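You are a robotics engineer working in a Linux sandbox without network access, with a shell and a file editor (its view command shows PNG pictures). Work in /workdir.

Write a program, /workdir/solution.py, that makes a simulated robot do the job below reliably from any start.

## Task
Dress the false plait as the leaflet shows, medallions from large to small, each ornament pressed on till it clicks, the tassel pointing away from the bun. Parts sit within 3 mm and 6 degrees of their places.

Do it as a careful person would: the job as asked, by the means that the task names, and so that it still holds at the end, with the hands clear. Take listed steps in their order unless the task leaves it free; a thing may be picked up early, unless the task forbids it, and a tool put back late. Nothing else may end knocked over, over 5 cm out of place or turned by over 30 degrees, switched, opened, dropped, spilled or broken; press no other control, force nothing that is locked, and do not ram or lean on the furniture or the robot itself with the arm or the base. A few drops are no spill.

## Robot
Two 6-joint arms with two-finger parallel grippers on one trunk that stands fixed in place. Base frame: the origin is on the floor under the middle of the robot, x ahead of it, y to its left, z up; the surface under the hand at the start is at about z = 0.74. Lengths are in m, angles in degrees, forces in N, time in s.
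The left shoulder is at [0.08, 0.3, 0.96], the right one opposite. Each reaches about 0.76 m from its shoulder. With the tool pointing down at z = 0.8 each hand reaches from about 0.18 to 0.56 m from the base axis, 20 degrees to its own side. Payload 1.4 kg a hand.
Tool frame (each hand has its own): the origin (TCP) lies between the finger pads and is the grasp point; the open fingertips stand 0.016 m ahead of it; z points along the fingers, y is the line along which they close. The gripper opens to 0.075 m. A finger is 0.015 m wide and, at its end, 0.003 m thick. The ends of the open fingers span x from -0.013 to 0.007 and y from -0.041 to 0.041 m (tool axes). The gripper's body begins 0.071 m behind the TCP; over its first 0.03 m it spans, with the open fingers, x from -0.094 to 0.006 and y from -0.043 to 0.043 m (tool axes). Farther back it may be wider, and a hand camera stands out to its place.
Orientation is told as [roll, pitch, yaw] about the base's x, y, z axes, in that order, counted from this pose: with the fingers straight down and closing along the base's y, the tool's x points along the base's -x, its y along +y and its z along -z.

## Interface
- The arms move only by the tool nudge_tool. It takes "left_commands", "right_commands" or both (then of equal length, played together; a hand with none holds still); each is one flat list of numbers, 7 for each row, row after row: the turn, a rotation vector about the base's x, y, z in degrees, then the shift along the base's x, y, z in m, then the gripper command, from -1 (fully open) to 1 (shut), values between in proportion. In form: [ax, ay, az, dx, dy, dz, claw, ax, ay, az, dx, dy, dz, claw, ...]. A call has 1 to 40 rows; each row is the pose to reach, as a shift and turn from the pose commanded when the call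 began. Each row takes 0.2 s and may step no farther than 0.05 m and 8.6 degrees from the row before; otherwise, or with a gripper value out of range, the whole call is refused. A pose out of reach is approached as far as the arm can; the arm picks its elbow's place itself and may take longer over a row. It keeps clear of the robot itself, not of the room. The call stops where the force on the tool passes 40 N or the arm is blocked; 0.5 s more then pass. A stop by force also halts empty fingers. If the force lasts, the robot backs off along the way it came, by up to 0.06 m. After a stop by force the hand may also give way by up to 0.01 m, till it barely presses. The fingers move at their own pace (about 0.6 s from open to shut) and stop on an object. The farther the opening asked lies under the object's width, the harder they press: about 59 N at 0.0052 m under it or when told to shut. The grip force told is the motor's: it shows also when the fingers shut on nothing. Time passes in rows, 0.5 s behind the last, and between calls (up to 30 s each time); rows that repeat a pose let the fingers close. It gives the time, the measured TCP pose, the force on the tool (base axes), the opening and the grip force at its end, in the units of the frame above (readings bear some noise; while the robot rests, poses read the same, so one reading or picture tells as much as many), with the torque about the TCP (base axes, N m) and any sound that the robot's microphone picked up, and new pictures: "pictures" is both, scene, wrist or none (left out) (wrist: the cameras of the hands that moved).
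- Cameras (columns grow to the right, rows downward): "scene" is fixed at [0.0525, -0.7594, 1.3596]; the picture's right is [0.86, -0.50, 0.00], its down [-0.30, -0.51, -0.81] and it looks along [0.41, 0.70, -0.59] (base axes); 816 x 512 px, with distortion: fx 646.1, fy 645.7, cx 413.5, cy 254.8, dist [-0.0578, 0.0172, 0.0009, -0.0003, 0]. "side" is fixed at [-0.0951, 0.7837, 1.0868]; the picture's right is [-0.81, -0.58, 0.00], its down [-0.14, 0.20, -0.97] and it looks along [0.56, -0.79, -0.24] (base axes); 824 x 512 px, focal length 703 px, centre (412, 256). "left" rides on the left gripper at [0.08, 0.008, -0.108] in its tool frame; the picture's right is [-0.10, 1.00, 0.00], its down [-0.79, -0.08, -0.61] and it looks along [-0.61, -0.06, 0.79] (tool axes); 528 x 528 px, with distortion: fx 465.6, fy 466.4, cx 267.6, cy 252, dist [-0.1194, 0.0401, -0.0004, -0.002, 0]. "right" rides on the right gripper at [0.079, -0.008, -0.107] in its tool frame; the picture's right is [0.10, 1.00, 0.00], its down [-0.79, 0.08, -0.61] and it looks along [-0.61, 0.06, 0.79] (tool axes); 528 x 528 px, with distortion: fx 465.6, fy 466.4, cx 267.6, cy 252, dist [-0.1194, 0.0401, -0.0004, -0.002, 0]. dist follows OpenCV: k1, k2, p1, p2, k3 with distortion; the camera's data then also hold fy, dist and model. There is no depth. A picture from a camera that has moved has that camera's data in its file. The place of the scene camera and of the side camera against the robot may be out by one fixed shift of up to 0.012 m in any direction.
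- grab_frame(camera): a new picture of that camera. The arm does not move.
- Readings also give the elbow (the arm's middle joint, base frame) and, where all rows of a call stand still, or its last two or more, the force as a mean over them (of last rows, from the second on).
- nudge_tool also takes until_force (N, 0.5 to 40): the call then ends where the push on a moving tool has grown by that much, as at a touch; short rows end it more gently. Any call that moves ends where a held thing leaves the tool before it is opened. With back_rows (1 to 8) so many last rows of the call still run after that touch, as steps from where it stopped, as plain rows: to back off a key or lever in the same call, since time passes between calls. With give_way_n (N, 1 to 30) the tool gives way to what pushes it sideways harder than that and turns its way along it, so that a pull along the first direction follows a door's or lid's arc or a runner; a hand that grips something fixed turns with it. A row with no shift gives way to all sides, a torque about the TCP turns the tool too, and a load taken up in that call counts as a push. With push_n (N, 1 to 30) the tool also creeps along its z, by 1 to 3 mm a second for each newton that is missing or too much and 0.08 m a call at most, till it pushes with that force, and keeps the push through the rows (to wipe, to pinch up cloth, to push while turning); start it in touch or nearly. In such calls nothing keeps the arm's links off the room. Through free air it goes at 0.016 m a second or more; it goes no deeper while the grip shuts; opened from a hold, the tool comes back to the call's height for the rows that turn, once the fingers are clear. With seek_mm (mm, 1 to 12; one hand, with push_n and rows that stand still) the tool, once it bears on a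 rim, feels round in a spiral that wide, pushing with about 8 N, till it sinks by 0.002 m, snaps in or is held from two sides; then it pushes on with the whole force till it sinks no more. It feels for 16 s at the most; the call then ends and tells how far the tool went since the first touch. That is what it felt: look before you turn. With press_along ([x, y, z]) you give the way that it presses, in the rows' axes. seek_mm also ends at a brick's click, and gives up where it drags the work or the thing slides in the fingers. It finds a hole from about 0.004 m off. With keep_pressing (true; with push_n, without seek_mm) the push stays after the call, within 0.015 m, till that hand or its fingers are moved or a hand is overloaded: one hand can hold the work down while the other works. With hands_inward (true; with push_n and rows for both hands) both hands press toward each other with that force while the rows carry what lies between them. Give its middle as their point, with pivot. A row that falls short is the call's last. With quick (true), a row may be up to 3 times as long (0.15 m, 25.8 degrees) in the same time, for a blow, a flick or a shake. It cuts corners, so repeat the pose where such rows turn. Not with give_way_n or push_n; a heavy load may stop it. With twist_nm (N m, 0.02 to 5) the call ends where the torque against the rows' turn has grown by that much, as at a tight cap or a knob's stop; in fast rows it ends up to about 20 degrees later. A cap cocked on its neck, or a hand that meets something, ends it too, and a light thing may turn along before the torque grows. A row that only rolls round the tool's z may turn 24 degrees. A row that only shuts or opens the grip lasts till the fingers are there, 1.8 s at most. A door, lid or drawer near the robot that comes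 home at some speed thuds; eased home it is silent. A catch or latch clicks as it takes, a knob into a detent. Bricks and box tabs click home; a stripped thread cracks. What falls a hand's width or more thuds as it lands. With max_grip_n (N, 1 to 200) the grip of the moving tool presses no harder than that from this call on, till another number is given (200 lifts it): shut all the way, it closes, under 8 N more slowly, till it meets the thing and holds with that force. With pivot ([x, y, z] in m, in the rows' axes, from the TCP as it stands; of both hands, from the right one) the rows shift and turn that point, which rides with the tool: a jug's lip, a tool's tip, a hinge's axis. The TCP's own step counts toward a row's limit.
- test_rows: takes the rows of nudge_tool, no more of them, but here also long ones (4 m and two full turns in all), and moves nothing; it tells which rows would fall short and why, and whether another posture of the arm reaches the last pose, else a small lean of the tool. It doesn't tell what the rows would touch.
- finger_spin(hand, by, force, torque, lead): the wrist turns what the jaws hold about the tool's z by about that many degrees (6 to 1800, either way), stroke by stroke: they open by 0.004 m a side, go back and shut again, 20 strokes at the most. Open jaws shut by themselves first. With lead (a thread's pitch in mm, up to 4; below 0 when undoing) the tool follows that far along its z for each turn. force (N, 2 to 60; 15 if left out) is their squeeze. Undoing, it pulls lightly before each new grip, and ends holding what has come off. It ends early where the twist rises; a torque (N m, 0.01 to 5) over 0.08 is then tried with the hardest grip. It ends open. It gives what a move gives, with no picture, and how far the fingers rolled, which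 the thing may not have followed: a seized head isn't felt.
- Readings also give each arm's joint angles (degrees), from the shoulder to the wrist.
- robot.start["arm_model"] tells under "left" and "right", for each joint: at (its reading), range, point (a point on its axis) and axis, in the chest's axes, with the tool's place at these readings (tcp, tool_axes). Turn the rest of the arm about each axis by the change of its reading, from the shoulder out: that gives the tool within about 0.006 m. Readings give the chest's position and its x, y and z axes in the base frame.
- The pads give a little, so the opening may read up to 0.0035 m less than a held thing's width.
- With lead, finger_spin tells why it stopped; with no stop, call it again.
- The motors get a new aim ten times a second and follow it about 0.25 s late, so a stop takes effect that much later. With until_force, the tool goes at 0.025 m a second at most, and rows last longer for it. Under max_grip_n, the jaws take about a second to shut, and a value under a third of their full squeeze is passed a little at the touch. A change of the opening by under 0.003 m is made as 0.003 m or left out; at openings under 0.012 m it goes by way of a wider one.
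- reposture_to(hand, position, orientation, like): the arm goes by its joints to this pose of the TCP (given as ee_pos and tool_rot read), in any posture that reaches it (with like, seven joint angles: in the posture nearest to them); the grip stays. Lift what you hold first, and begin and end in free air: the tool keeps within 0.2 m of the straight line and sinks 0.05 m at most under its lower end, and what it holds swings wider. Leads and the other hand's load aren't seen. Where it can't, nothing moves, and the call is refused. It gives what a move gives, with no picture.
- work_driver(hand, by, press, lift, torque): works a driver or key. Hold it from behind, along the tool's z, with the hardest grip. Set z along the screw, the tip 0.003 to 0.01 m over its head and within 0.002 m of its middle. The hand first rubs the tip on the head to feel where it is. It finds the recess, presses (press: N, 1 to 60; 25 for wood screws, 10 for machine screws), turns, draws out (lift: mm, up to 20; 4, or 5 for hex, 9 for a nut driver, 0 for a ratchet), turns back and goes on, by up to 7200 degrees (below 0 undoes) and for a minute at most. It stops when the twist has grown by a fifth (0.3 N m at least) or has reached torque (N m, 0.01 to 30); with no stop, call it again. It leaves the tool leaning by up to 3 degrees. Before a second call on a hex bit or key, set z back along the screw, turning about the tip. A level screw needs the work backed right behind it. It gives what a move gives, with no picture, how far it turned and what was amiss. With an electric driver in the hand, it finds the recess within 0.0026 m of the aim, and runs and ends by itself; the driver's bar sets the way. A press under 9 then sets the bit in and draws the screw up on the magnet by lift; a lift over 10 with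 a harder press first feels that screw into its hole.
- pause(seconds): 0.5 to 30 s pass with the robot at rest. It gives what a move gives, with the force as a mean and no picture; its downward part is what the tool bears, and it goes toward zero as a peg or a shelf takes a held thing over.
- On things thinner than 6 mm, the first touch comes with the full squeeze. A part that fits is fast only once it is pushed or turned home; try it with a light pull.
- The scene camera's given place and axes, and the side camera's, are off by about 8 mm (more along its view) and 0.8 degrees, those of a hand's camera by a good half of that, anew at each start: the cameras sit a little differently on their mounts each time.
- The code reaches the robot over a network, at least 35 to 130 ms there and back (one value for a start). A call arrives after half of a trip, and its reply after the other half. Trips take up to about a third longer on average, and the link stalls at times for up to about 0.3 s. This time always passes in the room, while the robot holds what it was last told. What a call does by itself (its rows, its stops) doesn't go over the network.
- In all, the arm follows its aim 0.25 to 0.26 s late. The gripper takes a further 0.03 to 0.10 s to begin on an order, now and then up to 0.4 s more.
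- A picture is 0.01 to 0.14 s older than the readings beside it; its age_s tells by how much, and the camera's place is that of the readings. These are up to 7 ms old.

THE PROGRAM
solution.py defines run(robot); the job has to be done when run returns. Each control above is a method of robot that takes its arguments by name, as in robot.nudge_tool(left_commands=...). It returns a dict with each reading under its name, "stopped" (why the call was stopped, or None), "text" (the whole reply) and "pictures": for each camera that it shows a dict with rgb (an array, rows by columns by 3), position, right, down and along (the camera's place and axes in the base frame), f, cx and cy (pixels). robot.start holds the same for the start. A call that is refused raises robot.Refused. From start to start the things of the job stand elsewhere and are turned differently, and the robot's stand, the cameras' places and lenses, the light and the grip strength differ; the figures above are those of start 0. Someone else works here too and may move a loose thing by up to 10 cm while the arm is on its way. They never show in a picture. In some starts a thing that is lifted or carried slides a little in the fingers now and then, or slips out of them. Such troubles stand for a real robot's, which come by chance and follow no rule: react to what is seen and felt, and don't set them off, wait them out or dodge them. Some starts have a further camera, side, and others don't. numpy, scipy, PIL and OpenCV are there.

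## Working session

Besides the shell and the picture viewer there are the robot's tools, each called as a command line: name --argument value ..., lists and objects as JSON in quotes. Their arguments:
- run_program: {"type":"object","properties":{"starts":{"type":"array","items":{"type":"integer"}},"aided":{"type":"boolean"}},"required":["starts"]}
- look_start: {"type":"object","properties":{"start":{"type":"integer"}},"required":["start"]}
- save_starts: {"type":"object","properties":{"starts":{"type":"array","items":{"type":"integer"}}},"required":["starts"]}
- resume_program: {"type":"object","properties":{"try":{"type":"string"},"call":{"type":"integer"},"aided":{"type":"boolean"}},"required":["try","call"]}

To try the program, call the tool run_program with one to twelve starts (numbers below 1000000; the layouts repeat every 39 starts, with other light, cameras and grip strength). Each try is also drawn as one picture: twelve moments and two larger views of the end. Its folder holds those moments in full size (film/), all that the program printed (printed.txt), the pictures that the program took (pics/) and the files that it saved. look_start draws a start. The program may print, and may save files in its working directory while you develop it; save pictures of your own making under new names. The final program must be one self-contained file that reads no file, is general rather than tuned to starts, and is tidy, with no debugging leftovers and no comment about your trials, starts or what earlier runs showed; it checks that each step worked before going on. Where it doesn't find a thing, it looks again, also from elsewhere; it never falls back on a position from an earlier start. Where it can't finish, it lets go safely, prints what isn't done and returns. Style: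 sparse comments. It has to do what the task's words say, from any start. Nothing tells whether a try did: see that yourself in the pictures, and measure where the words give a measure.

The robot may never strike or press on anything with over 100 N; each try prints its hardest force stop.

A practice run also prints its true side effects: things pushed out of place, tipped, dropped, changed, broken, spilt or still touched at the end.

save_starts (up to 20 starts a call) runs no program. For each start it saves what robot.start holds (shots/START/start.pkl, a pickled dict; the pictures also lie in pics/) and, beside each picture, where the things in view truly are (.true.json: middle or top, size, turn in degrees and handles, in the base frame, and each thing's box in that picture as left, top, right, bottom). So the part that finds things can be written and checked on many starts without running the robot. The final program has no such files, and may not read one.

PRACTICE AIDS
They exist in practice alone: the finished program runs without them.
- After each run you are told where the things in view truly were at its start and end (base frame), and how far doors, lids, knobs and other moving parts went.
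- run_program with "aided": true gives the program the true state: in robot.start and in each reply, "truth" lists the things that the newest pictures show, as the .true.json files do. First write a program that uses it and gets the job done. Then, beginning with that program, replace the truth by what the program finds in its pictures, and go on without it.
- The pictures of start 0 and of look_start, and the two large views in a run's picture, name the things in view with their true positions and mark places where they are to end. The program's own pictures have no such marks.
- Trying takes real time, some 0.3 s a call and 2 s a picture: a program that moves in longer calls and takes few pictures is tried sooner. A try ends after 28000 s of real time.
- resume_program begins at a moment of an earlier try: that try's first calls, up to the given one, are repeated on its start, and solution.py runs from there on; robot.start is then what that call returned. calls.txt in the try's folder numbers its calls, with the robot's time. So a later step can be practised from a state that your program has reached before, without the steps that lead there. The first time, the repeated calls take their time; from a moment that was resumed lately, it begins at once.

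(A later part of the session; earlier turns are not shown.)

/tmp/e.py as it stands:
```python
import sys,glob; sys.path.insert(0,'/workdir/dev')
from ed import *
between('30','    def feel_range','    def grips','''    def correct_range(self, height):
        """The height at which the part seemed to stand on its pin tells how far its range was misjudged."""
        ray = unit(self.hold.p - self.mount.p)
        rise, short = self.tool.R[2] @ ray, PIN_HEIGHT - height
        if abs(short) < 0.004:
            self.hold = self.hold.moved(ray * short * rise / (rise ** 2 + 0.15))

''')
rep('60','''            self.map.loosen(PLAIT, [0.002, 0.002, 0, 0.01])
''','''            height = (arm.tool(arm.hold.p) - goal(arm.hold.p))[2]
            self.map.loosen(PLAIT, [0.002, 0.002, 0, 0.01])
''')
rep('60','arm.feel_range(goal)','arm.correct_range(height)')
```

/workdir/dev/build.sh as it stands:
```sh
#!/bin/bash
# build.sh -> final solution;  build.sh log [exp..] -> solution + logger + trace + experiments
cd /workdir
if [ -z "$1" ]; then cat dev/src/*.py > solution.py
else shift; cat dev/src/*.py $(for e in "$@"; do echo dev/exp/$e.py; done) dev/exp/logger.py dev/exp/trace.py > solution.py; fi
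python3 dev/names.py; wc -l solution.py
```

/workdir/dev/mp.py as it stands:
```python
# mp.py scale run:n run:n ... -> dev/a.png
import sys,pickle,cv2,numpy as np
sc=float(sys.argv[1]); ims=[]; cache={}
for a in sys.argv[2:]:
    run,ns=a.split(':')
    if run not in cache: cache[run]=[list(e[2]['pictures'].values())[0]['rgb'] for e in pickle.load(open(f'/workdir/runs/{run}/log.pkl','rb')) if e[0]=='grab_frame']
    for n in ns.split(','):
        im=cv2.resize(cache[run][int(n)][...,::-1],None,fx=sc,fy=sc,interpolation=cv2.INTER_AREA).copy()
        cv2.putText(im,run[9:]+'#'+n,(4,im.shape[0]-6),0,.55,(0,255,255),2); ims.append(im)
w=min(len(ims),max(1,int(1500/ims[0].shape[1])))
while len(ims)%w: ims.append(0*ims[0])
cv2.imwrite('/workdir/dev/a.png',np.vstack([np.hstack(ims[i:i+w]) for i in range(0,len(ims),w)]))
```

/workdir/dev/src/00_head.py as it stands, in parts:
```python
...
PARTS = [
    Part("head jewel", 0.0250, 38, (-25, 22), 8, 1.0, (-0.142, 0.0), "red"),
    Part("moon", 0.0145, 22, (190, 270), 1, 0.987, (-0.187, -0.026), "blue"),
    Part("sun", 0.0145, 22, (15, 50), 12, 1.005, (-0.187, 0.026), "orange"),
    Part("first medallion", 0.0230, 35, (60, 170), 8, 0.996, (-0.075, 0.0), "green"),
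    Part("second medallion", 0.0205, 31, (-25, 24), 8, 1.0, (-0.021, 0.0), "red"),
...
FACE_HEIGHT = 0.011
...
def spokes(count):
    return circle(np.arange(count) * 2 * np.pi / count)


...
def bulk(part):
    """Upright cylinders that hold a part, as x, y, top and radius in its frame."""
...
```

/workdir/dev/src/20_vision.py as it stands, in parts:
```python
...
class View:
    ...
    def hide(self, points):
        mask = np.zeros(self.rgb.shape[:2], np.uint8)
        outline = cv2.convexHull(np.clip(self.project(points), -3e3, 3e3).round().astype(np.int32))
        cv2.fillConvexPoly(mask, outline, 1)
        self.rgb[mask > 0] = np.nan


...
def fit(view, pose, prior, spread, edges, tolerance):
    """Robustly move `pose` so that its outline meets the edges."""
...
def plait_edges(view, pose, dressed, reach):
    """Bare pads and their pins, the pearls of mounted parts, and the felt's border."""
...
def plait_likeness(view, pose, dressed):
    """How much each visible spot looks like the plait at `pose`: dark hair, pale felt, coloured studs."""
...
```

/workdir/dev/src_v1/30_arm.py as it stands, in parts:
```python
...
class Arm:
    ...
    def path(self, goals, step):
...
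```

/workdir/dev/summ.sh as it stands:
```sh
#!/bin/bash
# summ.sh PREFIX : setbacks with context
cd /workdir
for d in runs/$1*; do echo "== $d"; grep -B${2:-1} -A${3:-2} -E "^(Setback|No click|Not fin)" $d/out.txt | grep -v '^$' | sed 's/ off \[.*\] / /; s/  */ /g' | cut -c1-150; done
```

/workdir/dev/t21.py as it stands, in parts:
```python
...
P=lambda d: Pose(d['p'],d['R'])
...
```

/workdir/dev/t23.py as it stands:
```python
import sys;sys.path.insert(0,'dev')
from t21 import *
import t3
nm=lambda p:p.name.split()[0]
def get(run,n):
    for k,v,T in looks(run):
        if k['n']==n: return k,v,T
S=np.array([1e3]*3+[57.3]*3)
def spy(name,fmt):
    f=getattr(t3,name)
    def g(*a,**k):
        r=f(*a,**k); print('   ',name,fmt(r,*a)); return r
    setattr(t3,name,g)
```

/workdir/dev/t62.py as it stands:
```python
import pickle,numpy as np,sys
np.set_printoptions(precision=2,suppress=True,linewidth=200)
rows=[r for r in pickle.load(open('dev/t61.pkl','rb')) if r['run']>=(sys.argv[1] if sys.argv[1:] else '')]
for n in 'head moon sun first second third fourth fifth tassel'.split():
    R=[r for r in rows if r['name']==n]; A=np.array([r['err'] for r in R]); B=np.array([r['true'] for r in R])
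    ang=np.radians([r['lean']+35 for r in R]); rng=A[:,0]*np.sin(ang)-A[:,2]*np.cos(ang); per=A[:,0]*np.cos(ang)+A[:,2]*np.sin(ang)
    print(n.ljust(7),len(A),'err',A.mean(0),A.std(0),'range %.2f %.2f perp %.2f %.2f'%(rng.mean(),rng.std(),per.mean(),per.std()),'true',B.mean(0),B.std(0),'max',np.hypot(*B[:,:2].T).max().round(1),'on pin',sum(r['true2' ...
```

run_program --starts '[393,508,511,515,518,520,522,529,541,542,543,545]' --aided true

```text
start 393: the program ran to its end; ended at 698 s after 380 calls; force stops 0; side effects: none; picture: runs/029_start393/film.png
truly, at the start (base frame, m): false plait middle [0.45, -0.147, 0.759], turned -89.0 degrees; large head jewel middle [0.49, -0.545, 0.75], turned -92.0 degrees; sun ornament middle [0.423, 0.145, 0.75], turned -78.0 degrees; moon ornament middle [0.405, -0.458, 0.75], turned -92.0 degrees; large medallion middle [0.491, 0.248, 0.75], turned -78.0 degrees; large medallion middle [0.509, 0.165, 0.75], turned -78.0 degrees; medium medallion middle [0.497, -0.461, 0.75], turned -92.0 degrees; small medallion middle [0.405, 0.234, 0.75], turned -78.0 degrees; small medallion middle [0.455, 0.198, 0.75], turned -78.0 degrees; plait tassel middle [0.41, -0.536, 0.754], turned -92.0 degrees; folded uniform t-shirt middle [0.24, 0.505, 0.771], turned -89.0 degrees; folded uniform t-shirt middle [0.243, 0.509, 0.75], turned -91.0 degrees; plait leaflet middle [0.639, -0.172, 0.873], turned -91.0 degrees; jewellery tray middle [0.458, 0.199, 0.745], turned -78.0 degrees
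truly, at the end (base frame, m): false plait middle [0.449, -0.147, 0.759], turned -89.0 degrees; large head jewel middle [0.447, -0.005, 0.779], turned -89.0 degrees; sun ornament middle [0.472, 0.041, 0.779], turned -89.0 degrees; moon ornament middle [0.42, 0.04, 0.779], turned -89.0 degrees; large medallion middle [0.448, -0.072, 0.779], turned -89.0 degrees; large medallion middle [0.448, -0.126, 0.779], turned -89.0 degrees; medium medallion middle [0.449, -0.175, 0.779], turned -89.0 degrees; small medallion middle [0.45, -0.219, 0.779], turned -89.0 degrees; small medallion middle [0.45, -0.258, 0.779], turned -89.0 degrees; plait tassel middle [0.451, -0.316, 0.782], turned -89.0 degrees; folded uniform t-shirt middle [0.24, 0.505, 0.771], turned -89.0 degrees; folded uniform t-shirt middle [0.243, 0.509, 0.75], turned -91.0 degrees; jewellery tray middle [0.451, -0.504, 0.745], turned -92.0 degrees; jewellery tray middle [0.458, 0.198, 0.745], turned -78.0 degrees; plait leaflet middle [0.639, -0.172, 0.873], turned -91.0 degrees; drinking spout middle [0.218, -0.73, 0.755], turned 90.0 degrees
Setback c285 the plait could not be made out from close by

start 508: the program ran to its end; ended at 517 s after 290 calls; force stops 0; side effects: none; picture: runs/029_start508/film.png
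truly, at the start (base frame, m): false plait middle [0.321, -0.107, 0.759], turned 86.0 degrees; large head jewel middle [0.47, -0.505, 0.75], turned -100.0 degrees; sun ornament middle [0.34, 0.203, 0.75], turned -80.0 degrees; moon ornament middle [0.4, -0.406, 0.75], turned -100.0 degrees; large medallion middle [0.411, 0.304, 0.75], turned -80.0 degrees; large medallion middle [0.426, 0.22, 0.75], turned -80.0 degrees; medium medallion middle [0.49, -0.422, 0.75], turned -100.0 degrees; small medallion middle [0.325, 0.292, 0.75], turned -80.0 degrees; small medallion middle [0.374, 0.255, 0.75], turned -80.0 degrees; plait tassel middle [0.392, -0.484, 0.754], turned -100.0 degrees; jewellery tray middle [0.377, 0.255, 0.745], turned -80.0 degrees; plait leaflet middle [0.528, -0.1, 0.873], turned -90.0 degrees; jewellery tray middle [0.438, -0.459, 0.745], turned -100.0 degrees
truly, at the end (base frame, m): false plait middle [0.321, -0.107, 0.759], turned 86.0 degrees; large head jewel middle [0.312, -0.248, 0.779], turned -94.0 degrees; sun ornament middle [0.283, -0.291, 0.779], turned -94.0 degrees; moon ornament middle [0.335, -0.295, 0.779], turned 86.0 degrees; large medallion middle [0.316, -0.181, 0.779], turned -94.0 degrees; large medallion middle [0.32, -0.128, 0.779], turned -94.0 degrees; medium medallion middle [0.323, -0.079, 0.779], turned -94.0 degrees; small medallion middle [0.326, -0.035, 0.779], turned -94.0 degrees; small medallion middle [0.329, 0.004, 0.779], turned -94.0 degrees; plait tassel middle [0.333, 0.062, 0.782], turned 86.0 degrees; jewellery tray middle [0.377, 0.255, 0.745], turned -80.0 degrees; jewellery tray middle [0.438, -0.459, 0.745], turned -100.0 degrees; folded uniform t-shirt middle [0.14, 0.555, 0.771], turned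 -89.0 degrees; plait leaflet middle [0.528, -0.1, 0.873], turned -90.0 degrees; school bottle middle [0.268, -0.73, 0.813], turned -90.0 degrees; drinking spout middle [0.118, -0.68, 0.755], turned 90.0 degrees

start 511: the program ran to its end; ended at 684 s after 375 calls; force stops 0; side effects: none; picture: runs/029_start511/film.png
truly, at the start (base frame, m): false plait middle [0.513, -0.16, 0.759], turned -88.0 degrees; large head jewel middle [0.576, -0.547, 0.75], turned -87.0 degrees; sun ornament middle [0.522, 0.141, 0.75], turned -86.0 degrees; moon ornament middle [0.485, -0.466, 0.75], turned -87.0 degrees; large medallion middle [0.603, 0.233, 0.75], turned -86.0 degrees; large medallion middle [0.61, 0.149, 0.75], turned -86.0 degrees; medium medallion middle [0.577, -0.461, 0.75], turned -87.0 degrees; small medallion middle [0.516, 0.231, 0.75], turned -86.0 degrees; small medallion middle [0.561, 0.188, 0.75], turned -86.0 degrees; plait tassel middle [0.496, -0.544, 0.754], turned -87.0 degrees; folded uniform t-shirt middle [0.34, 0.505, 0.771], turned -89.0 degrees; folded uniform t-shirt middle [0.343, 0.509, 0.75], turned -91.0 degrees; drinking spout middle [0.318, -0.73, 0.755], turned 90.0 degrees; jewellery tray middle [0.534, -0.509, 0.745], turned -87.0 degrees; dust cap middle [0.268, -0.805, 0.764], turned 90.0 degrees; screw lid middle [0.373, -0.795, 0.761], turned 90.0 degrees
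truly, at the end (base frame, m): false plait middle [0.512, -0.16, 0.759], turned -88.0 degrees; large head jewel middle [0.508, -0.018, 0.779], turned -89.0 degrees; sun ornament middle [0.533, 0.028, 0.779], turned -88.0 degrees; moon ornament middle [0.481, 0.026, 0.779], turned -88.0 degrees; large medallion middle [0.51, -0.085, 0.779], turned -88.0 degrees; large medallion middle [0.512, -0.139, 0.779], turned -88.0 degrees; medium medallion middle [0.513, -0.188, 0.779], turned -88.0 degrees; small medallion middle [0.515, -0.232, 0.779], turned -88.0 degrees; small medallion middle [0.516, -0.271, 0.779], turned -88.0 degrees; plait tassel middle [0.518, -0.329, 0.782], turned -88.0 degrees; folded uniform t-shirt middle [0.34, 0.505, 0.771], turned -89.0 degrees; folded uniform t-shirt middle [0.343, 0.509, 0.75], turned -91.0 degrees; jewellery tray middle [0.534, -0.509, 0.745], turned -87.0 degrees; jewellery tray middle [0.564, 0.189, 0.745], turned -86.0 degrees; drinking spout middle [0.318, -0.73, 0.755], turned 90.0 degrees

start 515: the program ran to its end; ended at 638 s after 356 calls; force stops 0; side effects: none; picture: runs/029_start515/film.png
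truly, at the start (base frame, m): false plait middle [0.491, 0.061, 0.759], turned -91.0 degrees; large head jewel middle [0.594, -0.351, 0.75], turned -110.0 degrees; sun ornament middle [0.479, 0.376, 0.75], turned -97.0 degrees; moon ornament middle [0.543, -0.241, 0.75], turned -110.0 degrees; large medallion middle [0.575, 0.453, 0.75], turned -97.0 degrees; large medallion middle [0.566, 0.368, 0.75], turned -97.0 degrees; medium medallion middle [0.629, -0.273, 0.75], turned -110.0 degrees; small medallion middle [0.489, 0.466, 0.75], turned -97.0 degrees; small medallion middle [0.526, 0.416, 0.75], turned -97.0 degrees; plait tassel middle [0.522, -0.317, 0.754], turned -110.0 degrees; drinking spout middle [0.318, -0.53, 0.755], turned 90.0 degrees; dust cap middle [0.268, -0.605, 0.764], turned 90.0 degrees; school bottle middle [0.468, -0.58, 0.813], turned -90.0 degrees; screw lid middle [0.373, -0.595, 0.761], turned 90.0 degrees; folded uniform t-shirt middle [0.34, 0.705, 0.771], turned -89.0 degrees; folded uniform t-shirt middle [0.343, 0.709, 0.75], turned -91.0 degrees
truly, at the end (base frame, m): false plait middle [0.49, 0.061, 0.759], turned -91.0 degrees; large head jewel middle [0.493, 0.203, 0.779], turned -91.0 degrees; sun ornament middle [0.52, 0.247, 0.779], turned -91.0 degrees; moon ornament middle [0.468, 0.248, 0.779], turned -91.0 degrees; large medallion middle [0.491, 0.136, 0.779], turned -91.0 degrees; large medallion middle [0.49, 0.082, 0.779], turned -91.0 degrees; medium medallion middle [0.49, 0.033, 0.779], turned -91.0 degrees; small medallion middle [0.489, -0.011, 0.779], turned -91.0 degrees; small medallion middle [0.488, -0.05, 0.779], turned -91.0 degrees; plait tassel middle [0.487, -0.108, 0.782], turned -91.0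 degrees; drinking spout middle [0.318, -0.53, 0.755], turned 90.0 degrees; dust cap middle [0.268, -0.605, 0.764], turned 90.0 degrees; screw lid middle [0.373, -0.595, 0.761], turned 90.0 degrees; school bottle middle [0.468, -0.58, 0.813], turned -90.0 degrees; jewellery tray middle [0.529, 0.416, 0.745], turned -97.0 degrees; jewellery tray middle [0.571, -0.3, 0.745], turned -110.0 degrees
Setback c313 the tassel has moved
Setback c315 the tassel has moved

start 518: the program ran to its end; ended at 662 s after 352 calls; force stops 0; side effects: none; picture: runs/029_start518/film.png
truly, at the start (base frame, m): false plait middle [0.512, -0.091, 0.759], turned -89.0 degrees; large head jewel middle [0.545, -0.497, 0.75], turned -97.0 degrees; sun ornament middle [0.482, 0.224, 0.75], turned -89.0 degrees; moon ornament middle [0.469, -0.402, 0.75], turned -97.0 degrees; large medallion middle [0.567, 0.312, 0.75], turned -89.0 degrees; large medallion middle [0.57, 0.227, 0.75], turned -89.0 degrees; medium medallion middle [0.56, -0.413, 0.75], turned -97.0 degrees; small medallion middle [0.48, 0.314, 0.75], turned -89.0 degrees; small medallion middle [0.523, 0.27, 0.75], turned -89.0 degrees; plait tassel middle [0.467, -0.48, 0.754], turned -97.0 degrees; folded uniform t-shirt middle [0.29, 0.555, 0.771], turned -89.0 degrees; folded uniform t-shirt middle [0.293, 0.559, 0.75], turned -91.0 degrees; drinking spout middle [0.268, -0.68, 0.755], turned 90.0 degrees; jewellery tray middle [0.51, -0.452, 0.745], turned -97.0 degrees; school bottle middle [0.418, -0.73, 0.813], turned -90.0 degrees; screw lid middle [0.323, -0.745, 0.761], turned 90.0 degrees
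truly, at the end (base frame, m): false plait middle [0.511, -0.091, 0.759], turned -89.0 degrees; large head jewel middle [0.508, 0.051, 0.779], turned -88.0 degrees; sun ornament middle [0.533, 0.096, 0.779], turned -89.0 degrees; moon ornament middle [0.481, 0.095, 0.779], turned -88.0 degrees; large medallion middle [0.51, -0.016, 0.779], turned -89.0 degrees; large medallion middle [0.511, -0.07, 0.779], turned -88.0 degrees; medium medallion middle [0.512, -0.119, 0.779], turned -88.0 degrees; small medallion middle [0.513, -0.163, 0.779], turned -88.0 degrees; small medallion middle [0.514, -0.202, 0.779], turned -88.0 degrees; plait tassel middle [0.516, -0.26, 0.782], turned -88.0 degrees; folded uniform t-shirt middle [0.29, 0.555, 0.771], turned -89.0 degrees; folded uniform t-shirt middle [0.293, 0.559, 0.75], turned -91.0 degrees; jewellery tray middle [0.51, -0.452, 0.745], turned -97.0 degrees; jewellery tray middle [0.526, 0.27, 0.745], turned -89.0 degrees; drinking spout middle [0.268, -0.68, 0.755], turned 90.0 degrees; school bottle middle [0.418, -0.73, 0.813], turned -90.0 degrees
Setback c122 the first medallion has moved

start 520: the program ran to its end; ended at 526 s after 309 calls; force stops 0; side effects: none; picture: runs/029_start520/film.png
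truly, at the start (base frame, m): false plait middle [0.315, -0.092, 0.759], turned -86.0 degrees; large head jewel middle [0.388, -0.511, 0.75], turned -94.0 degrees; sun ornament middle [0.282, 0.21, 0.75], turned -90.0 degrees; moon ornament middle [0.308, -0.42, 0.75], turned -94.0 degrees; large medallion middle [0.369, 0.296, 0.75], turned -90.0 degrees; large medallion middle [0.37, 0.211, 0.75], turned -90.0 degrees; medium medallion middle [0.399, -0.426, 0.75], turned -94.0 degrees; small medallion middle [0.282, 0.3, 0.75], turned -90.0 degrees; small medallion middle [0.324, 0.255, 0.75], turned -90.0 degrees; plait tassel middle [0.309, -0.498, 0.754], turned -94.0 degrees; jewellery tray middle [0.327, 0.255, 0.745], turned -90.0 degrees; jewellery tray middle [0.351, -0.468, 0.745], turned -94.0 degrees; school bottle middle [0.268, -0.73, 0.813], turned -90.0 degrees; drinking spout middle [0.118, -0.68, 0.755], turned 90.0 degrees; screw lid middle [0.173, -0.745, 0.761], turned 90.0 degrees; plait leaflet middle [0.522, -0.119, 0.873], turned -94.0 degrees
truly, at the end (base frame, m): false plait middle [0.315, -0.091, 0.759], turned -86.0 degrees; large head jewel middle [0.305, 0.05, 0.779], turned -85.0 degrees; sun ornament middle [0.327, 0.097, 0.779], turned -86.0 degrees; moon ornament middle [0.276, 0.093, 0.779], turned -86.0 degrees; large medallion middle [0.309, -0.017, 0.779], turned -86.0 degrees; large medallion middle [0.313, -0.07, 0.779], turned -86.0 degrees; medium medallion middle [0.317, -0.119, 0.779], turned -86.0 degrees; small medallion middle [0.32, -0.163, 0.779], turned -86.0 degrees; small medallion middle [0.322, -0.202, 0.779], turned -86.0 degrees; plait tassel middle [0.326, -0.26, 0.782], turned -86.0 degrees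; jewellery tray middle [0.351, -0.468, 0.745], turned -94.0 degrees; jewellery tray middle [0.327, 0.254, 0.745], turned -90.0 degrees; folded uniform t-shirt middle [0.14, 0.555, 0.771], turned -89.0 degrees; plait leaflet middle [0.522, -0.119, 0.873], turned -94.0 degrees; school bottle middle [0.268, -0.73, 0.813], turned -90.0 degrees; drinking spout middle [0.118, -0.68, 0.755], turned 90.0 degrees

start 522: the program ran to its end; ended at 592 s after 334 calls; force stops 0; side effects: none; picture: runs/029_start522/film.png
truly, at the start (base frame, m): false plait middle [0.443, -0.042, 0.759], turned -92.0 degrees; large head jewel middle [0.672, -0.45, 0.75], turned -91.0 degrees; sun ornament middle [0.496, 0.275, 0.75], turned -91.0 degrees; moon ornament middle [0.586, -0.364, 0.75], turned -91.0 degrees; large medallion middle [0.584, 0.361, 0.75], turned -91.0 degrees; large medallion middle [0.584, 0.276, 0.75], turned -91.0 degrees; medium medallion middle [0.678, -0.365, 0.75], turned -91.0 degrees; small medallion middle [0.497, 0.365, 0.75], turned -91.0 degrees; small medallion middle [0.539, 0.319, 0.75], turned -91.0 degrees; plait tassel middle [0.592, -0.442, 0.754], turned -91.0 degrees; folded uniform t-shirt middle [0.29, 0.605, 0.771], turned -89.0 degrees; folded uniform t-shirt middle [0.293, 0.609, 0.75], turned -91.0 degrees; jewellery tray middle [0.542, 0.319, 0.745], turned -91.0 degrees; plait leaflet middle [0.693, -0.059, 0.873], turned -87.0 degrees
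truly, at the end (base frame, m): false plait middle [0.443, -0.043, 0.759], turned -92.0 degrees; large head jewel middle [0.447, 0.099, 0.779], turned -92.0 degrees; sun ornament middle [0.474, 0.144, 0.779], turned -92.0 degrees; moon ornament middle [0.422, 0.145, 0.779], turned -92.0 degrees; large medallion middle [0.445, 0.032, 0.779], turned -91.0 degrees; large medallion middle [0.443, -0.022, 0.779], turned -92.0 degrees; medium medallion middle [0.442, -0.07, 0.779], turned -92.0 degrees; small medallion middle [0.441, -0.114, 0.779], turned -91.0 degrees; small medallion middle [0.44, -0.153, 0.779], turned -91.0 degrees; plait tassel middle [0.438, -0.211, 0.782], turned -91.0 degrees; folded uniform t-shirt middle [0.29, 0.605, 0.771], turned -89.0 degrees; folded uniform t-shirt middle [0.293, 0.609, 0.75], turned -91.0 degrees; jewellery tray middle [0.542, 0.319, 0.745], turned -91.0 degrees; school bottle middle [0.418, -0.68, 0.813], turned -90.0 degrees; jewellery tray middle [0.632, -0.409, 0.745], turned -91.0 degrees

start 529: the program ran to its end; ended at 523 s after 284 calls; force stops 0; side effects: none; picture: runs/029_start529/film.png
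truly, at the start (base frame, m): false plait middle [0.309, -0.038, 0.759], turned -85.0 degrees; large head jewel middle [0.439, -0.438, 0.75], turned -79.0 degrees; sun ornament middle [0.333, 0.267, 0.75], turned -86.0 degrees; moon ornament middle [0.337, -0.371, 0.75], turned -79.0 degrees; large medallion middle [0.413, 0.36, 0.75], turned -86.0 degrees; large medallion middle [0.42, 0.275, 0.75], turned -86.0 degrees; medium medallion middle [0.428, -0.354, 0.75], turned -79.0 degrees; small medallion middle [0.326, 0.357, 0.75], turned -86.0 degrees; small medallion middle [0.371, 0.315, 0.75], turned -86.0 degrees; plait tassel middle [0.359, -0.446, 0.754], turned -79.0 degrees; jewellery tray middle [0.392, -0.406, 0.745], turned -79.0 degrees; jewellery tray middle [0.374, 0.315, 0.745], turned -86.0 degrees; school bottle middle [0.268, -0.68, 0.813], turned -90.0 degrees; plait leaflet middle [0.52, -0.062, 0.873], turned -93.0 degrees; dust cap middle [0.068, -0.705, 0.764], turned 90.0 degrees; folded uniform t-shirt middle [0.14, 0.605, 0.771], turned -89.0 degrees
truly, at the end (base frame, m): false plait middle [0.308, -0.038, 0.759], turned -85.0 degrees; large head jewel middle [0.296, 0.103, 0.779], turned -84.0 degrees; sun ornament middle [0.318, 0.15, 0.779], turned -85.0 degrees; moon ornament middle [0.266, 0.146, 0.779], turned -85.0 degrees; large medallion middle [0.302, 0.037, 0.779], turned -85.0 degrees; large medallion middle [0.307, -0.017, 0.779], turned -85.0 degrees; medium medallion middle [0.311, -0.066, 0.779], turned -85.0 degrees; small medallion middle [0.315, -0.11, 0.779], turned -85.0 degrees; small medallion middle [0.318, -0.149, 0.779], turned -85.0 degrees; plait tassel middle [0.324, -0.206, 0.782], turned -84.0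 degrees; jewellery tray middle [0.392, -0.406, 0.745], turned -79.0 degrees; jewellery tray middle [0.374, 0.315, 0.745], turned -86.0 degrees; folded uniform t-shirt middle [0.14, 0.605, 0.771], turned -89.0 degrees; school bottle middle [0.268, -0.68, 0.813], turned -90.0 degrees; folded uniform t-shirt middle [0.143, 0.609, 0.75], turned -91.0 degrees; plait leaflet middle [0.52, -0.062, 0.873], turned -93.0 degrees

start 541: the program ran to its end; ended at 683 s after 381 calls; force stops 0; side effects: none; picture: runs/029_start541/film.png
truly, at the start (base frame, m): false plait middle [0.503, 0.064, 0.759], turned -89.0 degrees; large head jewel middle [0.569, -0.334, 0.75], turned -102.0 degrees; sun ornament middle [0.457, 0.373, 0.75], turned -86.0 degrees; moon ornament middle [0.501, -0.233, 0.75], turned -102.0 degrees; large medallion middle [0.538, 0.465, 0.75], turned -86.0 degrees; large medallion middle [0.544, 0.381, 0.75], turned -86.0 degrees; medium medallion middle [0.591, -0.252, 0.75], turned -102.0 degrees; small medallion middle [0.451, 0.463, 0.75], turned -86.0 degrees; small medallion middle [0.496, 0.421, 0.75], turned -86.0 degrees; plait tassel middle [0.492, -0.31, 0.754], turned -102.0 degrees; folded uniform t-shirt middle [0.29, 0.705, 0.771], turned -89.0 degrees; drinking spout middle [0.268, -0.53, 0.755], turned 90.0 degrees; school bottle middle [0.418, -0.58, 0.813], turned -90.0 degrees; screw lid middle [0.323, -0.595, 0.761], turned 90.0 degrees; dust cap middle [0.218, -0.605, 0.764], turned 90.0 degrees; jewellery tray middle [0.538, -0.286, 0.745], turned -102.0 degrees
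truly, at the end (base frame, m): false plait middle [0.502, 0.064, 0.759], turned -89.0 degrees; large head jewel middle [0.5, 0.206, 0.779], turned -89.0 degrees; sun ornament middle [0.525, 0.251, 0.779], turned -89.0 degrees; moon ornament middle [0.473, 0.25, 0.779], turned -89.0 degrees; large medallion middle [0.501, 0.139, 0.779], turned -89.0 degrees; large medallion middle [0.502, 0.085, 0.779], turned -89.0 degrees; medium medallion middle [0.503, 0.036, 0.779], turned -89.0 degrees; small medallion middle [0.503, -0.008, 0.779], turned -89.0 degrees; small medallion middle [0.504, -0.047, 0.779], turned -88.0 degrees; plait tassel middle [0.505, -0.105, 0.782], turned -89.0 degrees; drinking spout middle [0.268, -0.53, 0.755], turned 90.0 degrees; school bottle middle [0.418, -0.58, 0.813], turned -90.0 degrees; screw lid middle [0.323, -0.595, 0.761], turned 90.0 degrees; jewellery tray middle [0.499, 0.421, 0.745], turned -86.0 degrees; dust cap middle [0.218, -0.605, 0.764], turned 90.0 degrees; jewellery tray middle [0.538, -0.286, 0.745], turned -102.0 degrees
Setback c52 stopped in row 9 (left hand): the held thing left the tool; the commanded pose is now the measured one

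start 542: the program ran to its end; ended at 588 s after 343 calls; force stops 0; side effects: none; picture: runs/029_start542/film.png
truly, at the start (base frame, m): false plait middle [0.426, -0.008, 0.759], turned -94.0 degrees; large head jewel middle [0.591, -0.393, 0.75], turned -86.0 degrees; sun ornament middle [0.511, 0.318, 0.75], turned -101.0 degrees; moon ornament middle [0.498, -0.316, 0.75], turned -86.0 degrees; large medallion middle [0.613, 0.387, 0.75], turned -101.0 degrees; large medallion middle [0.598, 0.303, 0.75], turned -101.0 degrees; medium medallion middle [0.59, -0.308, 0.75], turned -86.0 degrees; small medallion middle [0.528, 0.407, 0.75], turned -101.0 degrees; small medallion middle [0.561, 0.354, 0.75], turned -101.0 degrees; plait tassel middle [0.511, -0.393, 0.754], turned -86.0 degrees; folded uniform t-shirt middle [0.24, 0.655, 0.771], turned -89.0 degrees; school bottle middle [0.368, -0.63, 0.813], turned -90.0 degrees; folded uniform t-shirt middle [0.243, 0.659, 0.75], turned -91.0 degrees; drinking spout middle [0.218, -0.58, 0.755], turned 90.0 degrees; screw lid middle [0.273, -0.645, 0.761], turned 90.0 degrees; dust cap middle [0.168, -0.655, 0.764], turned 90.0 degrees
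truly, at the end (base frame, m): false plait middle [0.426, -0.007, 0.759], turned -94.0 degrees; large head jewel middle [0.436, 0.134, 0.779], turned -94.0 degrees; sun ornament middle [0.465, 0.177, 0.779], turned -94.0 degrees; moon ornament middle [0.413, 0.181, 0.779], turned -94.0 degrees; large medallion middle [0.431, 0.068, 0.779], turned -94.0 degrees; large medallion middle [0.427, 0.014, 0.779], turned -94.0 degrees; medium medallion middle [0.424, -0.035, 0.779], turned -94.0 degrees; small medallion middle [0.421, -0.079, 0.779], turned -94.0 degrees; small medallion middle [0.418, -0.118, 0.779], turned -93.0 degrees; plait tassel middle [0.413, -0.176, 0.782], turned -94.0 degrees; drinking spout middle [0.218, -0.58, 0.755], turned 90.0 degrees; school bottle middle [0.368, -0.63, 0.813], turned -90.0 degrees; jewellery tray middle [0.548, -0.357, 0.745], turned -86.0 degrees; folded uniform t-shirt middle [0.24, 0.655, 0.771], turned -89.0 degrees; screw lid middle [0.273, -0.645, 0.761], turned 90.0 degrees; jewellery tray middle [0.564, 0.354, 0.745], turned -101.0 degrees

start 543: the program ran to its end; ended at 644 s after 368 calls; force stops 0; side effects: none; picture: runs/029_start543/film.png
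truly, at the start (base frame, m): false plait middle [0.493, -0.063, 0.759], turned -86.0 degrees; large head jewel middle [0.523, -0.465, 0.75], turned -95.0 degrees; sun ornament middle [0.533, 0.268, 0.75], turned -92.0 degrees; moon ornament middle [0.444, -0.373, 0.75], turned -95.0 degrees; large medallion middle [0.623, 0.351, 0.75], turned -92.0 degrees; large medallion middle [0.621, 0.267, 0.75], turned -92.0 degrees; medium medallion middle [0.536, -0.381, 0.75], turned -95.0 degrees; small medallion middle [0.536, 0.358, 0.75], turned -92.0 degrees; small medallion middle [0.576, 0.311, 0.75], turned -92.0 degrees; plait tassel middle [0.444, -0.451, 0.754], turned -95.0 degrees; folded uniform t-shirt middle [0.29, 0.605, 0.771], turned -89.0 degrees; folded uniform t-shirt middle [0.293, 0.609, 0.75], turned -91.0 degrees; drinking spout middle [0.268, -0.63, 0.755], turned 90.0 degrees; jewellery tray middle [0.487, -0.422, 0.745], turned -95.0 degrees; school bottle middle [0.418, -0.68, 0.813], turned -90.0 degrees; screw lid middle [0.323, -0.695, 0.761], turned 90.0 degrees
truly, at the end (base frame, m): false plait middle [0.494, -0.063, 0.759], turned -86.0 degrees; large head jewel middle [0.484, 0.078, 0.779], turned -85.0 degrees; sun ornament middle [0.507, 0.125, 0.779], turned -86.0 degrees; moon ornament middle [0.455, 0.121, 0.779], turned -86.0 degrees; large medallion middle [0.489, 0.011, 0.779], turned -86.0 degrees; large medallion middle [0.493, -0.043, 0.779], turned -87.0 degrees; medium medallion middle [0.496, -0.091, 0.779], turned -86.0 degrees; small medallion middle [0.499, -0.135, 0.779], turned -85.0 degrees; small medallion middle [0.502, -0.174, 0.779], turned -86.0 degrees; plait tassel middle [0.506, -0.232, 0.782],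 turned -86.0 degrees; jewellery tray middle [0.487, -0.422, 0.745], turned -95.0 degrees; folded uniform t-shirt middle [0.29, 0.605, 0.771], turned -89.0 degrees; folded uniform t-shirt middle [0.293, 0.609, 0.75], turned -91.0 degrees; drinking spout middle [0.268, -0.63, 0.755], turned 90.0 degrees; jewellery tray middle [0.579, 0.311, 0.745], turned -92.0 degrees; school bottle middle [0.418, -0.68, 0.813], turned -90.0 degrees

start 545: the program ran to its end; ended at 527 s after 308 calls; force stops 0; side effects: none; picture: runs/029_start545/film.png
truly, at the start (base frame, m): false plait middle [0.413, -0.047, 0.759], turned -95.0 degrees; large head jewel middle [0.456, -0.427, 0.75], turned -91.0 degrees; sun ornament middle [0.422, 0.261, 0.75], turned -80.0 degrees; moon ornament middle [0.37, -0.34, 0.75], turned -91.0 degrees; large medallion middle [0.493, 0.361, 0.75], turned -80.0 degrees; large medallion middle [0.508, 0.278, 0.75], turned -80.0 degrees; medium medallion middle [0.462, -0.342, 0.75], turned -91.0 degrees; small medallion middle [0.406, 0.349, 0.75], turned -80.0 degrees; small medallion middle [0.455, 0.312, 0.75], turned -80.0 degrees; plait tassel middle [0.376, -0.419, 0.754], turned -91.0 degrees; jewellery tray middle [0.416, -0.386, 0.745], turned -91.0 degrees; jewellery tray middle [0.458, 0.313, 0.745], turned -80.0 degrees; folded uniform t-shirt middle [0.24, 0.605, 0.771], turned -89.0 degrees
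truly, at the end (base frame, m): false plait middle [0.413, -0.048, 0.759], turned -95.0 degrees; large head jewel middle [0.425, 0.093, 0.779], turned -95.0 degrees; sun ornament middle [0.455, 0.136, 0.779], turned -96.0 degrees; moon ornament middle [0.403, 0.141, 0.779], turned -95.0 degrees; large medallion middle [0.419, 0.027, 0.779], turned -95.0 degrees; large medallion middle [0.415, -0.027, 0.779], turned -95.0 degrees; medium medallion middle [0.41, -0.076, 0.779], turned -95.0 degrees; small medallion middle [0.406, -0.12, 0.779], turned -95.0 degrees; small medallion middle [0.403, -0.159, 0.779], turned -95.0 degrees; plait tassel middle [0.398, -0.216, 0.782], turned -95.0 degrees; jewellery tray middle [0.416, -0.386, 0.745], turned -91.0 degrees; jewellery tray middle [0.458, 0.313, 0.745], turned -80.0 degrees; folded uniform t-shirt middle [0.24, 0.605, 0.771], turned -89.0 degrees; folded uniform t-shirt middle [0.243, 0.609, 0.75], turned -91.0 degrees
```

```bash
cd /workdir; dev/build.sh > /dev/null; rm -rf dev/src_v6; cp -r dev/src dev/src_v6; python3 dev/t61.py; python3 dev/t62.py 029; dev/summ.sh 029_start393 28 3 | cut -c1-110;  dev/summ.sh 029_start541 12 12 | cut -c1-110
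```

```text
head    12 err [ 0.33 -0.17  0.12] [0.74 0.99 0.64] range 0.18 0.77 perp 0.27 0.63 true [-0.53  0.05  6.62] [0.75 1.02 1.38] max 2.5 on pin 0
moon    12 err [ 1.24 -0.04 -0.4 ] [1.2  0.65 0.83] range 1.26 1.13 perp 0.40 0.89 true [-1.31  0.1   7.03] [1.41 0.69 0.9 ] max 3.8 on pin 1
sun     12 err [ 0.1  -0.27  0.5 ] [0.78 0.83 0.57] range -0.21 0.71 perp 0.46 0.66 true [-0.54  0.16  5.62] [0.78 0.73 0.76] max 2.8 on pin 0
first   12 err [ 0.56 -0.18 -0.25] [0.83 0.87 0.62] range 0.57 0.71 perp 0.13 0.77 true [-0.68  0.06  7.12] [1.27 0.74 1.04] max 2.7 on pin 0
second  12 err [0.23 0.02 0.45] [0.82 0.94 0.38] range -0.07 0.73 perp 0.51 0.53 true [-0.12 -0.14  5.95] [0.7  0.78 0.92] max 1.6 on pin 0
third   12 err [ 0.28  0.29 -0.58] [0.54 1.22 0.67] range 0.56 0.75 perp -0.27 0.46 true [-0.48 -0.38  6.95] [0.91 1.64 1.01] max 4.9 on pin 0
fourth  12 err [0.07 0.23 0.08] [0.69 0.87 0.57] range 0.01 0.71 perp 0.11 0.55 true [-0.38 -0.06  6.12] [0.8  1.15 1.19] max 2.9 on pin 0
fifth   12 err [-0.    0.19  0.3 ] [0.79 0.98 0.57] range -0.15 0.69 perp 0.24 0.70 true [-0.29 -0.22  5.95] [0.82 0.81 1.01] max 1.9 on pin 0
tassel  12 err [-0.07 -0.23  0.19] [1.53 0.85 0.85] range -0.13 1.56 perp -0.05 0.81 true [-0.12  0.18  6.28] [1.53 0.98 1.04] max 4.0 on pin 1
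== runs/029_start393
#57 held change [ 0. 0. -0.1 -0.1 0.2 0.2] pinch in part [ 0. 0.5 -3.6] gap -1.7
 see plait 90.00 jump [-0.2 -0. 0. 0.1 -0.1 0.1] res [0. 0. 0.] 
 settle [-3.1 -1.2 1.9] -> [-0.3 -0.3 0.1] 4
 settle [-0.3 -0.3 5.6] -> [-0.4 0. 0.8] 2
 press [ 0.3 -0.1 0. ] True 4
#58 see plait 147.00 jump [0.5 0.5 0.1 0. 0.1 0.1] res [-0.1 0. -0. ] 
 see fourth 0.97 jump [ 0.3 0.3 0.2 -0.1 -0.1 0.3] res [-0. -0. 0.] 
true fourth [ 0. -0.3 0.2 0. 0. 1. ] 0
plan fifth call 257 left [11. 20. -0.] [ 0.4 -0.09 0.77]
#59 see fifth 0.90 jump [ 1.1 1.4 0.5 0.7 -0.3 0.2] res [-0.9 -0.1 1. ] 
#60 see fifth 0.91 jump [ 0. -0.3 -0.5 0.7 -0.3 0.1] res [-0.1 0. 0.1] 
 settle [-0.7 -0.4 -0. ] -> [-0.7 -0.4 -0. ] 0
 settle [0.5 0.1 3. ] -> [ 0.4 0.3 -0.6] 1
#61 held change [ 0.2 0. 0.5 -1.3 -0. 0.5] pinch in part [-0.1 0.2 -4.9] gap -1.0
 see plait 96.00 jump [-0.2 -0.6 -0.5 -0.2 -0.6 -0.4] res [ 0.1 -0.3 0.6] 
#62 held change [-0.1 -0. 0.1 -0.4 0.1 -0.2] pinch in part [-0.1 0.3 -5. ] gap -1.0
#63 held change [-0.1 0.1 0.1 0.3 -0.1 0.2] pinch in part [-0.1 0.4 -5.1] gap -1.0
 see plait 151.00 jump [ 0.2 -0.4 2.1 0. -0. 0.1] res [ 0.3 0.1 -0.6] 
#64 held change [-0.1 0. 0.1 -0.3 0. -0.2] pinch in part [-0.1 0.5 -5.1] gap -1.0
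#65 held change [-0.1 0.1 0.1 0.3 -0.1 0.2] pinch in part [-0.1 0.6 -5.2] gap -1.0
 see plait 151.00 jump [0.1 0.4 0.3 0.1 0.1 0.1] res [ 0. 0. -0.3] 
#66 held change [-0.1 -0. 0.1 -0.2 0. -0.2] pinch in part [-0.1 0.7 -5.3] gap -1.0
#67 held change [-0.1 0.1 0.1 0.3 -0.1 0.2] pinch in part [-0.1 0.8 -5.3] gap -1.0
 see plait 152.00 jump [-0.1 0.4 0.4 0. 0.1 0.1] res [ 0.1 -0.1 -0.4] 
#68 held change [-0.1 -0. 0. -0.3 0.1 -0.2] pinch in part [-0.1 0.9 -5.4] gap -1.0
#69 held change [-0.1 0. 0.1 0.2 -0.2 0.2] pinch in part [-0.1 1. -5.4] gap -1.0
 see plait 152.00 jump [0. 0.2 0.4 0. 0.1 0.1] res [ 0. 0. -0.3] 
Setback c285 the plait could not be made out from close by
plan fifth call 289 left [-49. 20. -0.] [ 0.4 -0.09 0.77]
#70 see fifth 0.91 jump [ 0.9 -0. -1.5 0.4 0.1 0. ] res [ 0.2 -0.2 -0.3] 
#71 see fifth 0.90 jump [-0.5 -0.6 1.5 0.4 -0.1 0. ] res [-0.1 0.2 0.1] 
== runs/029_start541
#11 held change [ 0. 0. -0. 0. 0.1 0.1] pinch in part [ 0.2 -0.1 -2.8] gap -2.0
 see plait 93.00 jump [-1.1 1.8 0.3 0.1 -0.5 0.3] res [-0. 0. 0.4] 
#12 held change [ 0. -0. 0. -0. -0.1 -0.1] pinch in part [ 0.2 -0.1 -2.9] gap -2.0
 see plait 90.00 jump [ 0.3 -0.2 0. 0.1 -0.4 0.1] res [-0.3 0.1 0.4] 
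 settle [-2.1 -2. 3.1] -> [-0.2 -0.7 1.2] 2
plan head call 41 left [-14. 20. 0.] None
#13 see head 0.97 jump [-0.4 -1.6 2.8 -0.2 0.1 0.1] res [ 0. -0. -0.] 
#14 see head 0.95 jump [-0.4 -0.5 0.1 -0.2 0. 0.1] res [ 0. 0. -0.] 
 settle [-0.2 0.1 -0. ] -> [-0.2 0.1 -0. ] 0
 settle [-0.3 -0.8 2.3] -> [ 0.6 0.4 -1.1] 2
 ! stopped in row 9 (left hand): the held thing left the tool; the commanded pose is now the measured one
Setback c52 stopped in row 9 (left hand): the held thing left the tool; the commanded pose is now the measured
#15 see head 0.97 jump [-30.7 -48.3 -58.9 -15.8 -23. 73.5] res [0. 0. 0.] TILTED
plan head call 56 left [ 35. 27. -14.] None
#16 see head 0.92 jump [ 1.8 -0.8 0.8 -1.2 -0.7 -0.1] res [-0. -0. -0.] TILTED
#17 see head 0.92 jump [ 0.1 -0.1 -0.4 0.2 -0.5 0.3] res [0. 0. 0.] TILTED
 settle [ 0.3 -0.3 -0. ] -> [ 0.3 -0.3 -0. ] 0
 settle [1.5 0.2 1.3] -> [ 0.8 0.4 -0.8] 3
#18 held change [ 0.5 0.5 0.5 -0. -0.7 -0.2] pinch in part [ 0.2 -0.2 -6.3] gap -1.6
 see plait 42.00 jump [ 0.3 -0.9 -0.4 -0. 0.4 -0.2] res [-0.3 -0. -0.1] 
#19 held change [ 0. -0. -0. 0.1 -0. -0. ] pinch in part [ 0.2 -0.3 -6.3] gap -1.6
 see plait 43.00 jump [ 0.9 1.9 -0.3 0.1 0.3 0.2] res [-0.2 0. 0.1] 
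#20 held change [ 0. 0. -0. 0. 0. 0.] pinch in part [ 0.2 -0.3 -6.3] gap -1.6
 see plait 50.00 jump [ 0.7 0.3 -1.9 0.6 0.1 0.3] res [-0.2 0.3 0.2] 
```

```bash
cd /workdir; python3 dev/mp.py 0.9 029_start393:61,62,63 029_start541:14,15,17; cat > dev/t66.py <<'EOF'
import sys;sys.path.insert(0,'dev')
from t23 import *
k,v,T=get(sys.argv[1],int(sys.argv[2]))
dressed=PARTS[:k['dressed']]; pose=guess=P(k['map']['plait'])
if k['hold']:
    part=PARTS[k['dressed']]; hp=P(k['tool'])@P(k['hold'])
    for x, y, top, radius in bulk(part):
        rim = spokes(24) * (radius + 0.001)
        v.hide(hp(np.vstack([rim + [x, y, top], rim + [x, y, -FACE_HEIGHT]])))
for reach, tolerance in ((9, 7.0), (6, 4.0), (4, 2.0), (2.5, 1.2), (2, 1.0)):
    studs, border = plait_edges(v, pose, dressed, reach)
    s = fit(v, pose, guess, [0.01] * 3 + [0.03] * 3, studs + [border], tolerance); pose=s.pose
    print([len(e.points) for e in studs],len(border.points),s.support,(pose-guess)*S)
votes=plait_likeness(v,pose,dressed); print(votes.sum(),len(votes))
EOF
python3 dev/t66.py 029_start393 62
```

```text
[19, 0, 0, 6, 5, 23, 1, 0, 0] 24 61 [ 0.08 -0.99  0.98 -0.27 -3.05 -0.35]
[19, 0, 0, 6, 6, 23, 0, 0, 0] 27 61 [ 0.05 -0.95  0.94 -0.2  -2.92 -0.27]
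[18, 0, 0, 6, 6, 23, 0, 0, 0] 24 59 [-0.07 -0.91  1.02 -0.26 -2.85 -0.34]
[17, 0, 0, 5, 6, 22, 0, 0, 0] 24 60 [-0.18 -0.91  0.96 -0.26 -2.54 -0.34]
[17, 0, 0, 5, 6, 19, 0, 0, 0] 24 59 [-0.26 -0.91  0.91 -0.23 -2.33 -0.32]
23.46246097907424 88
```

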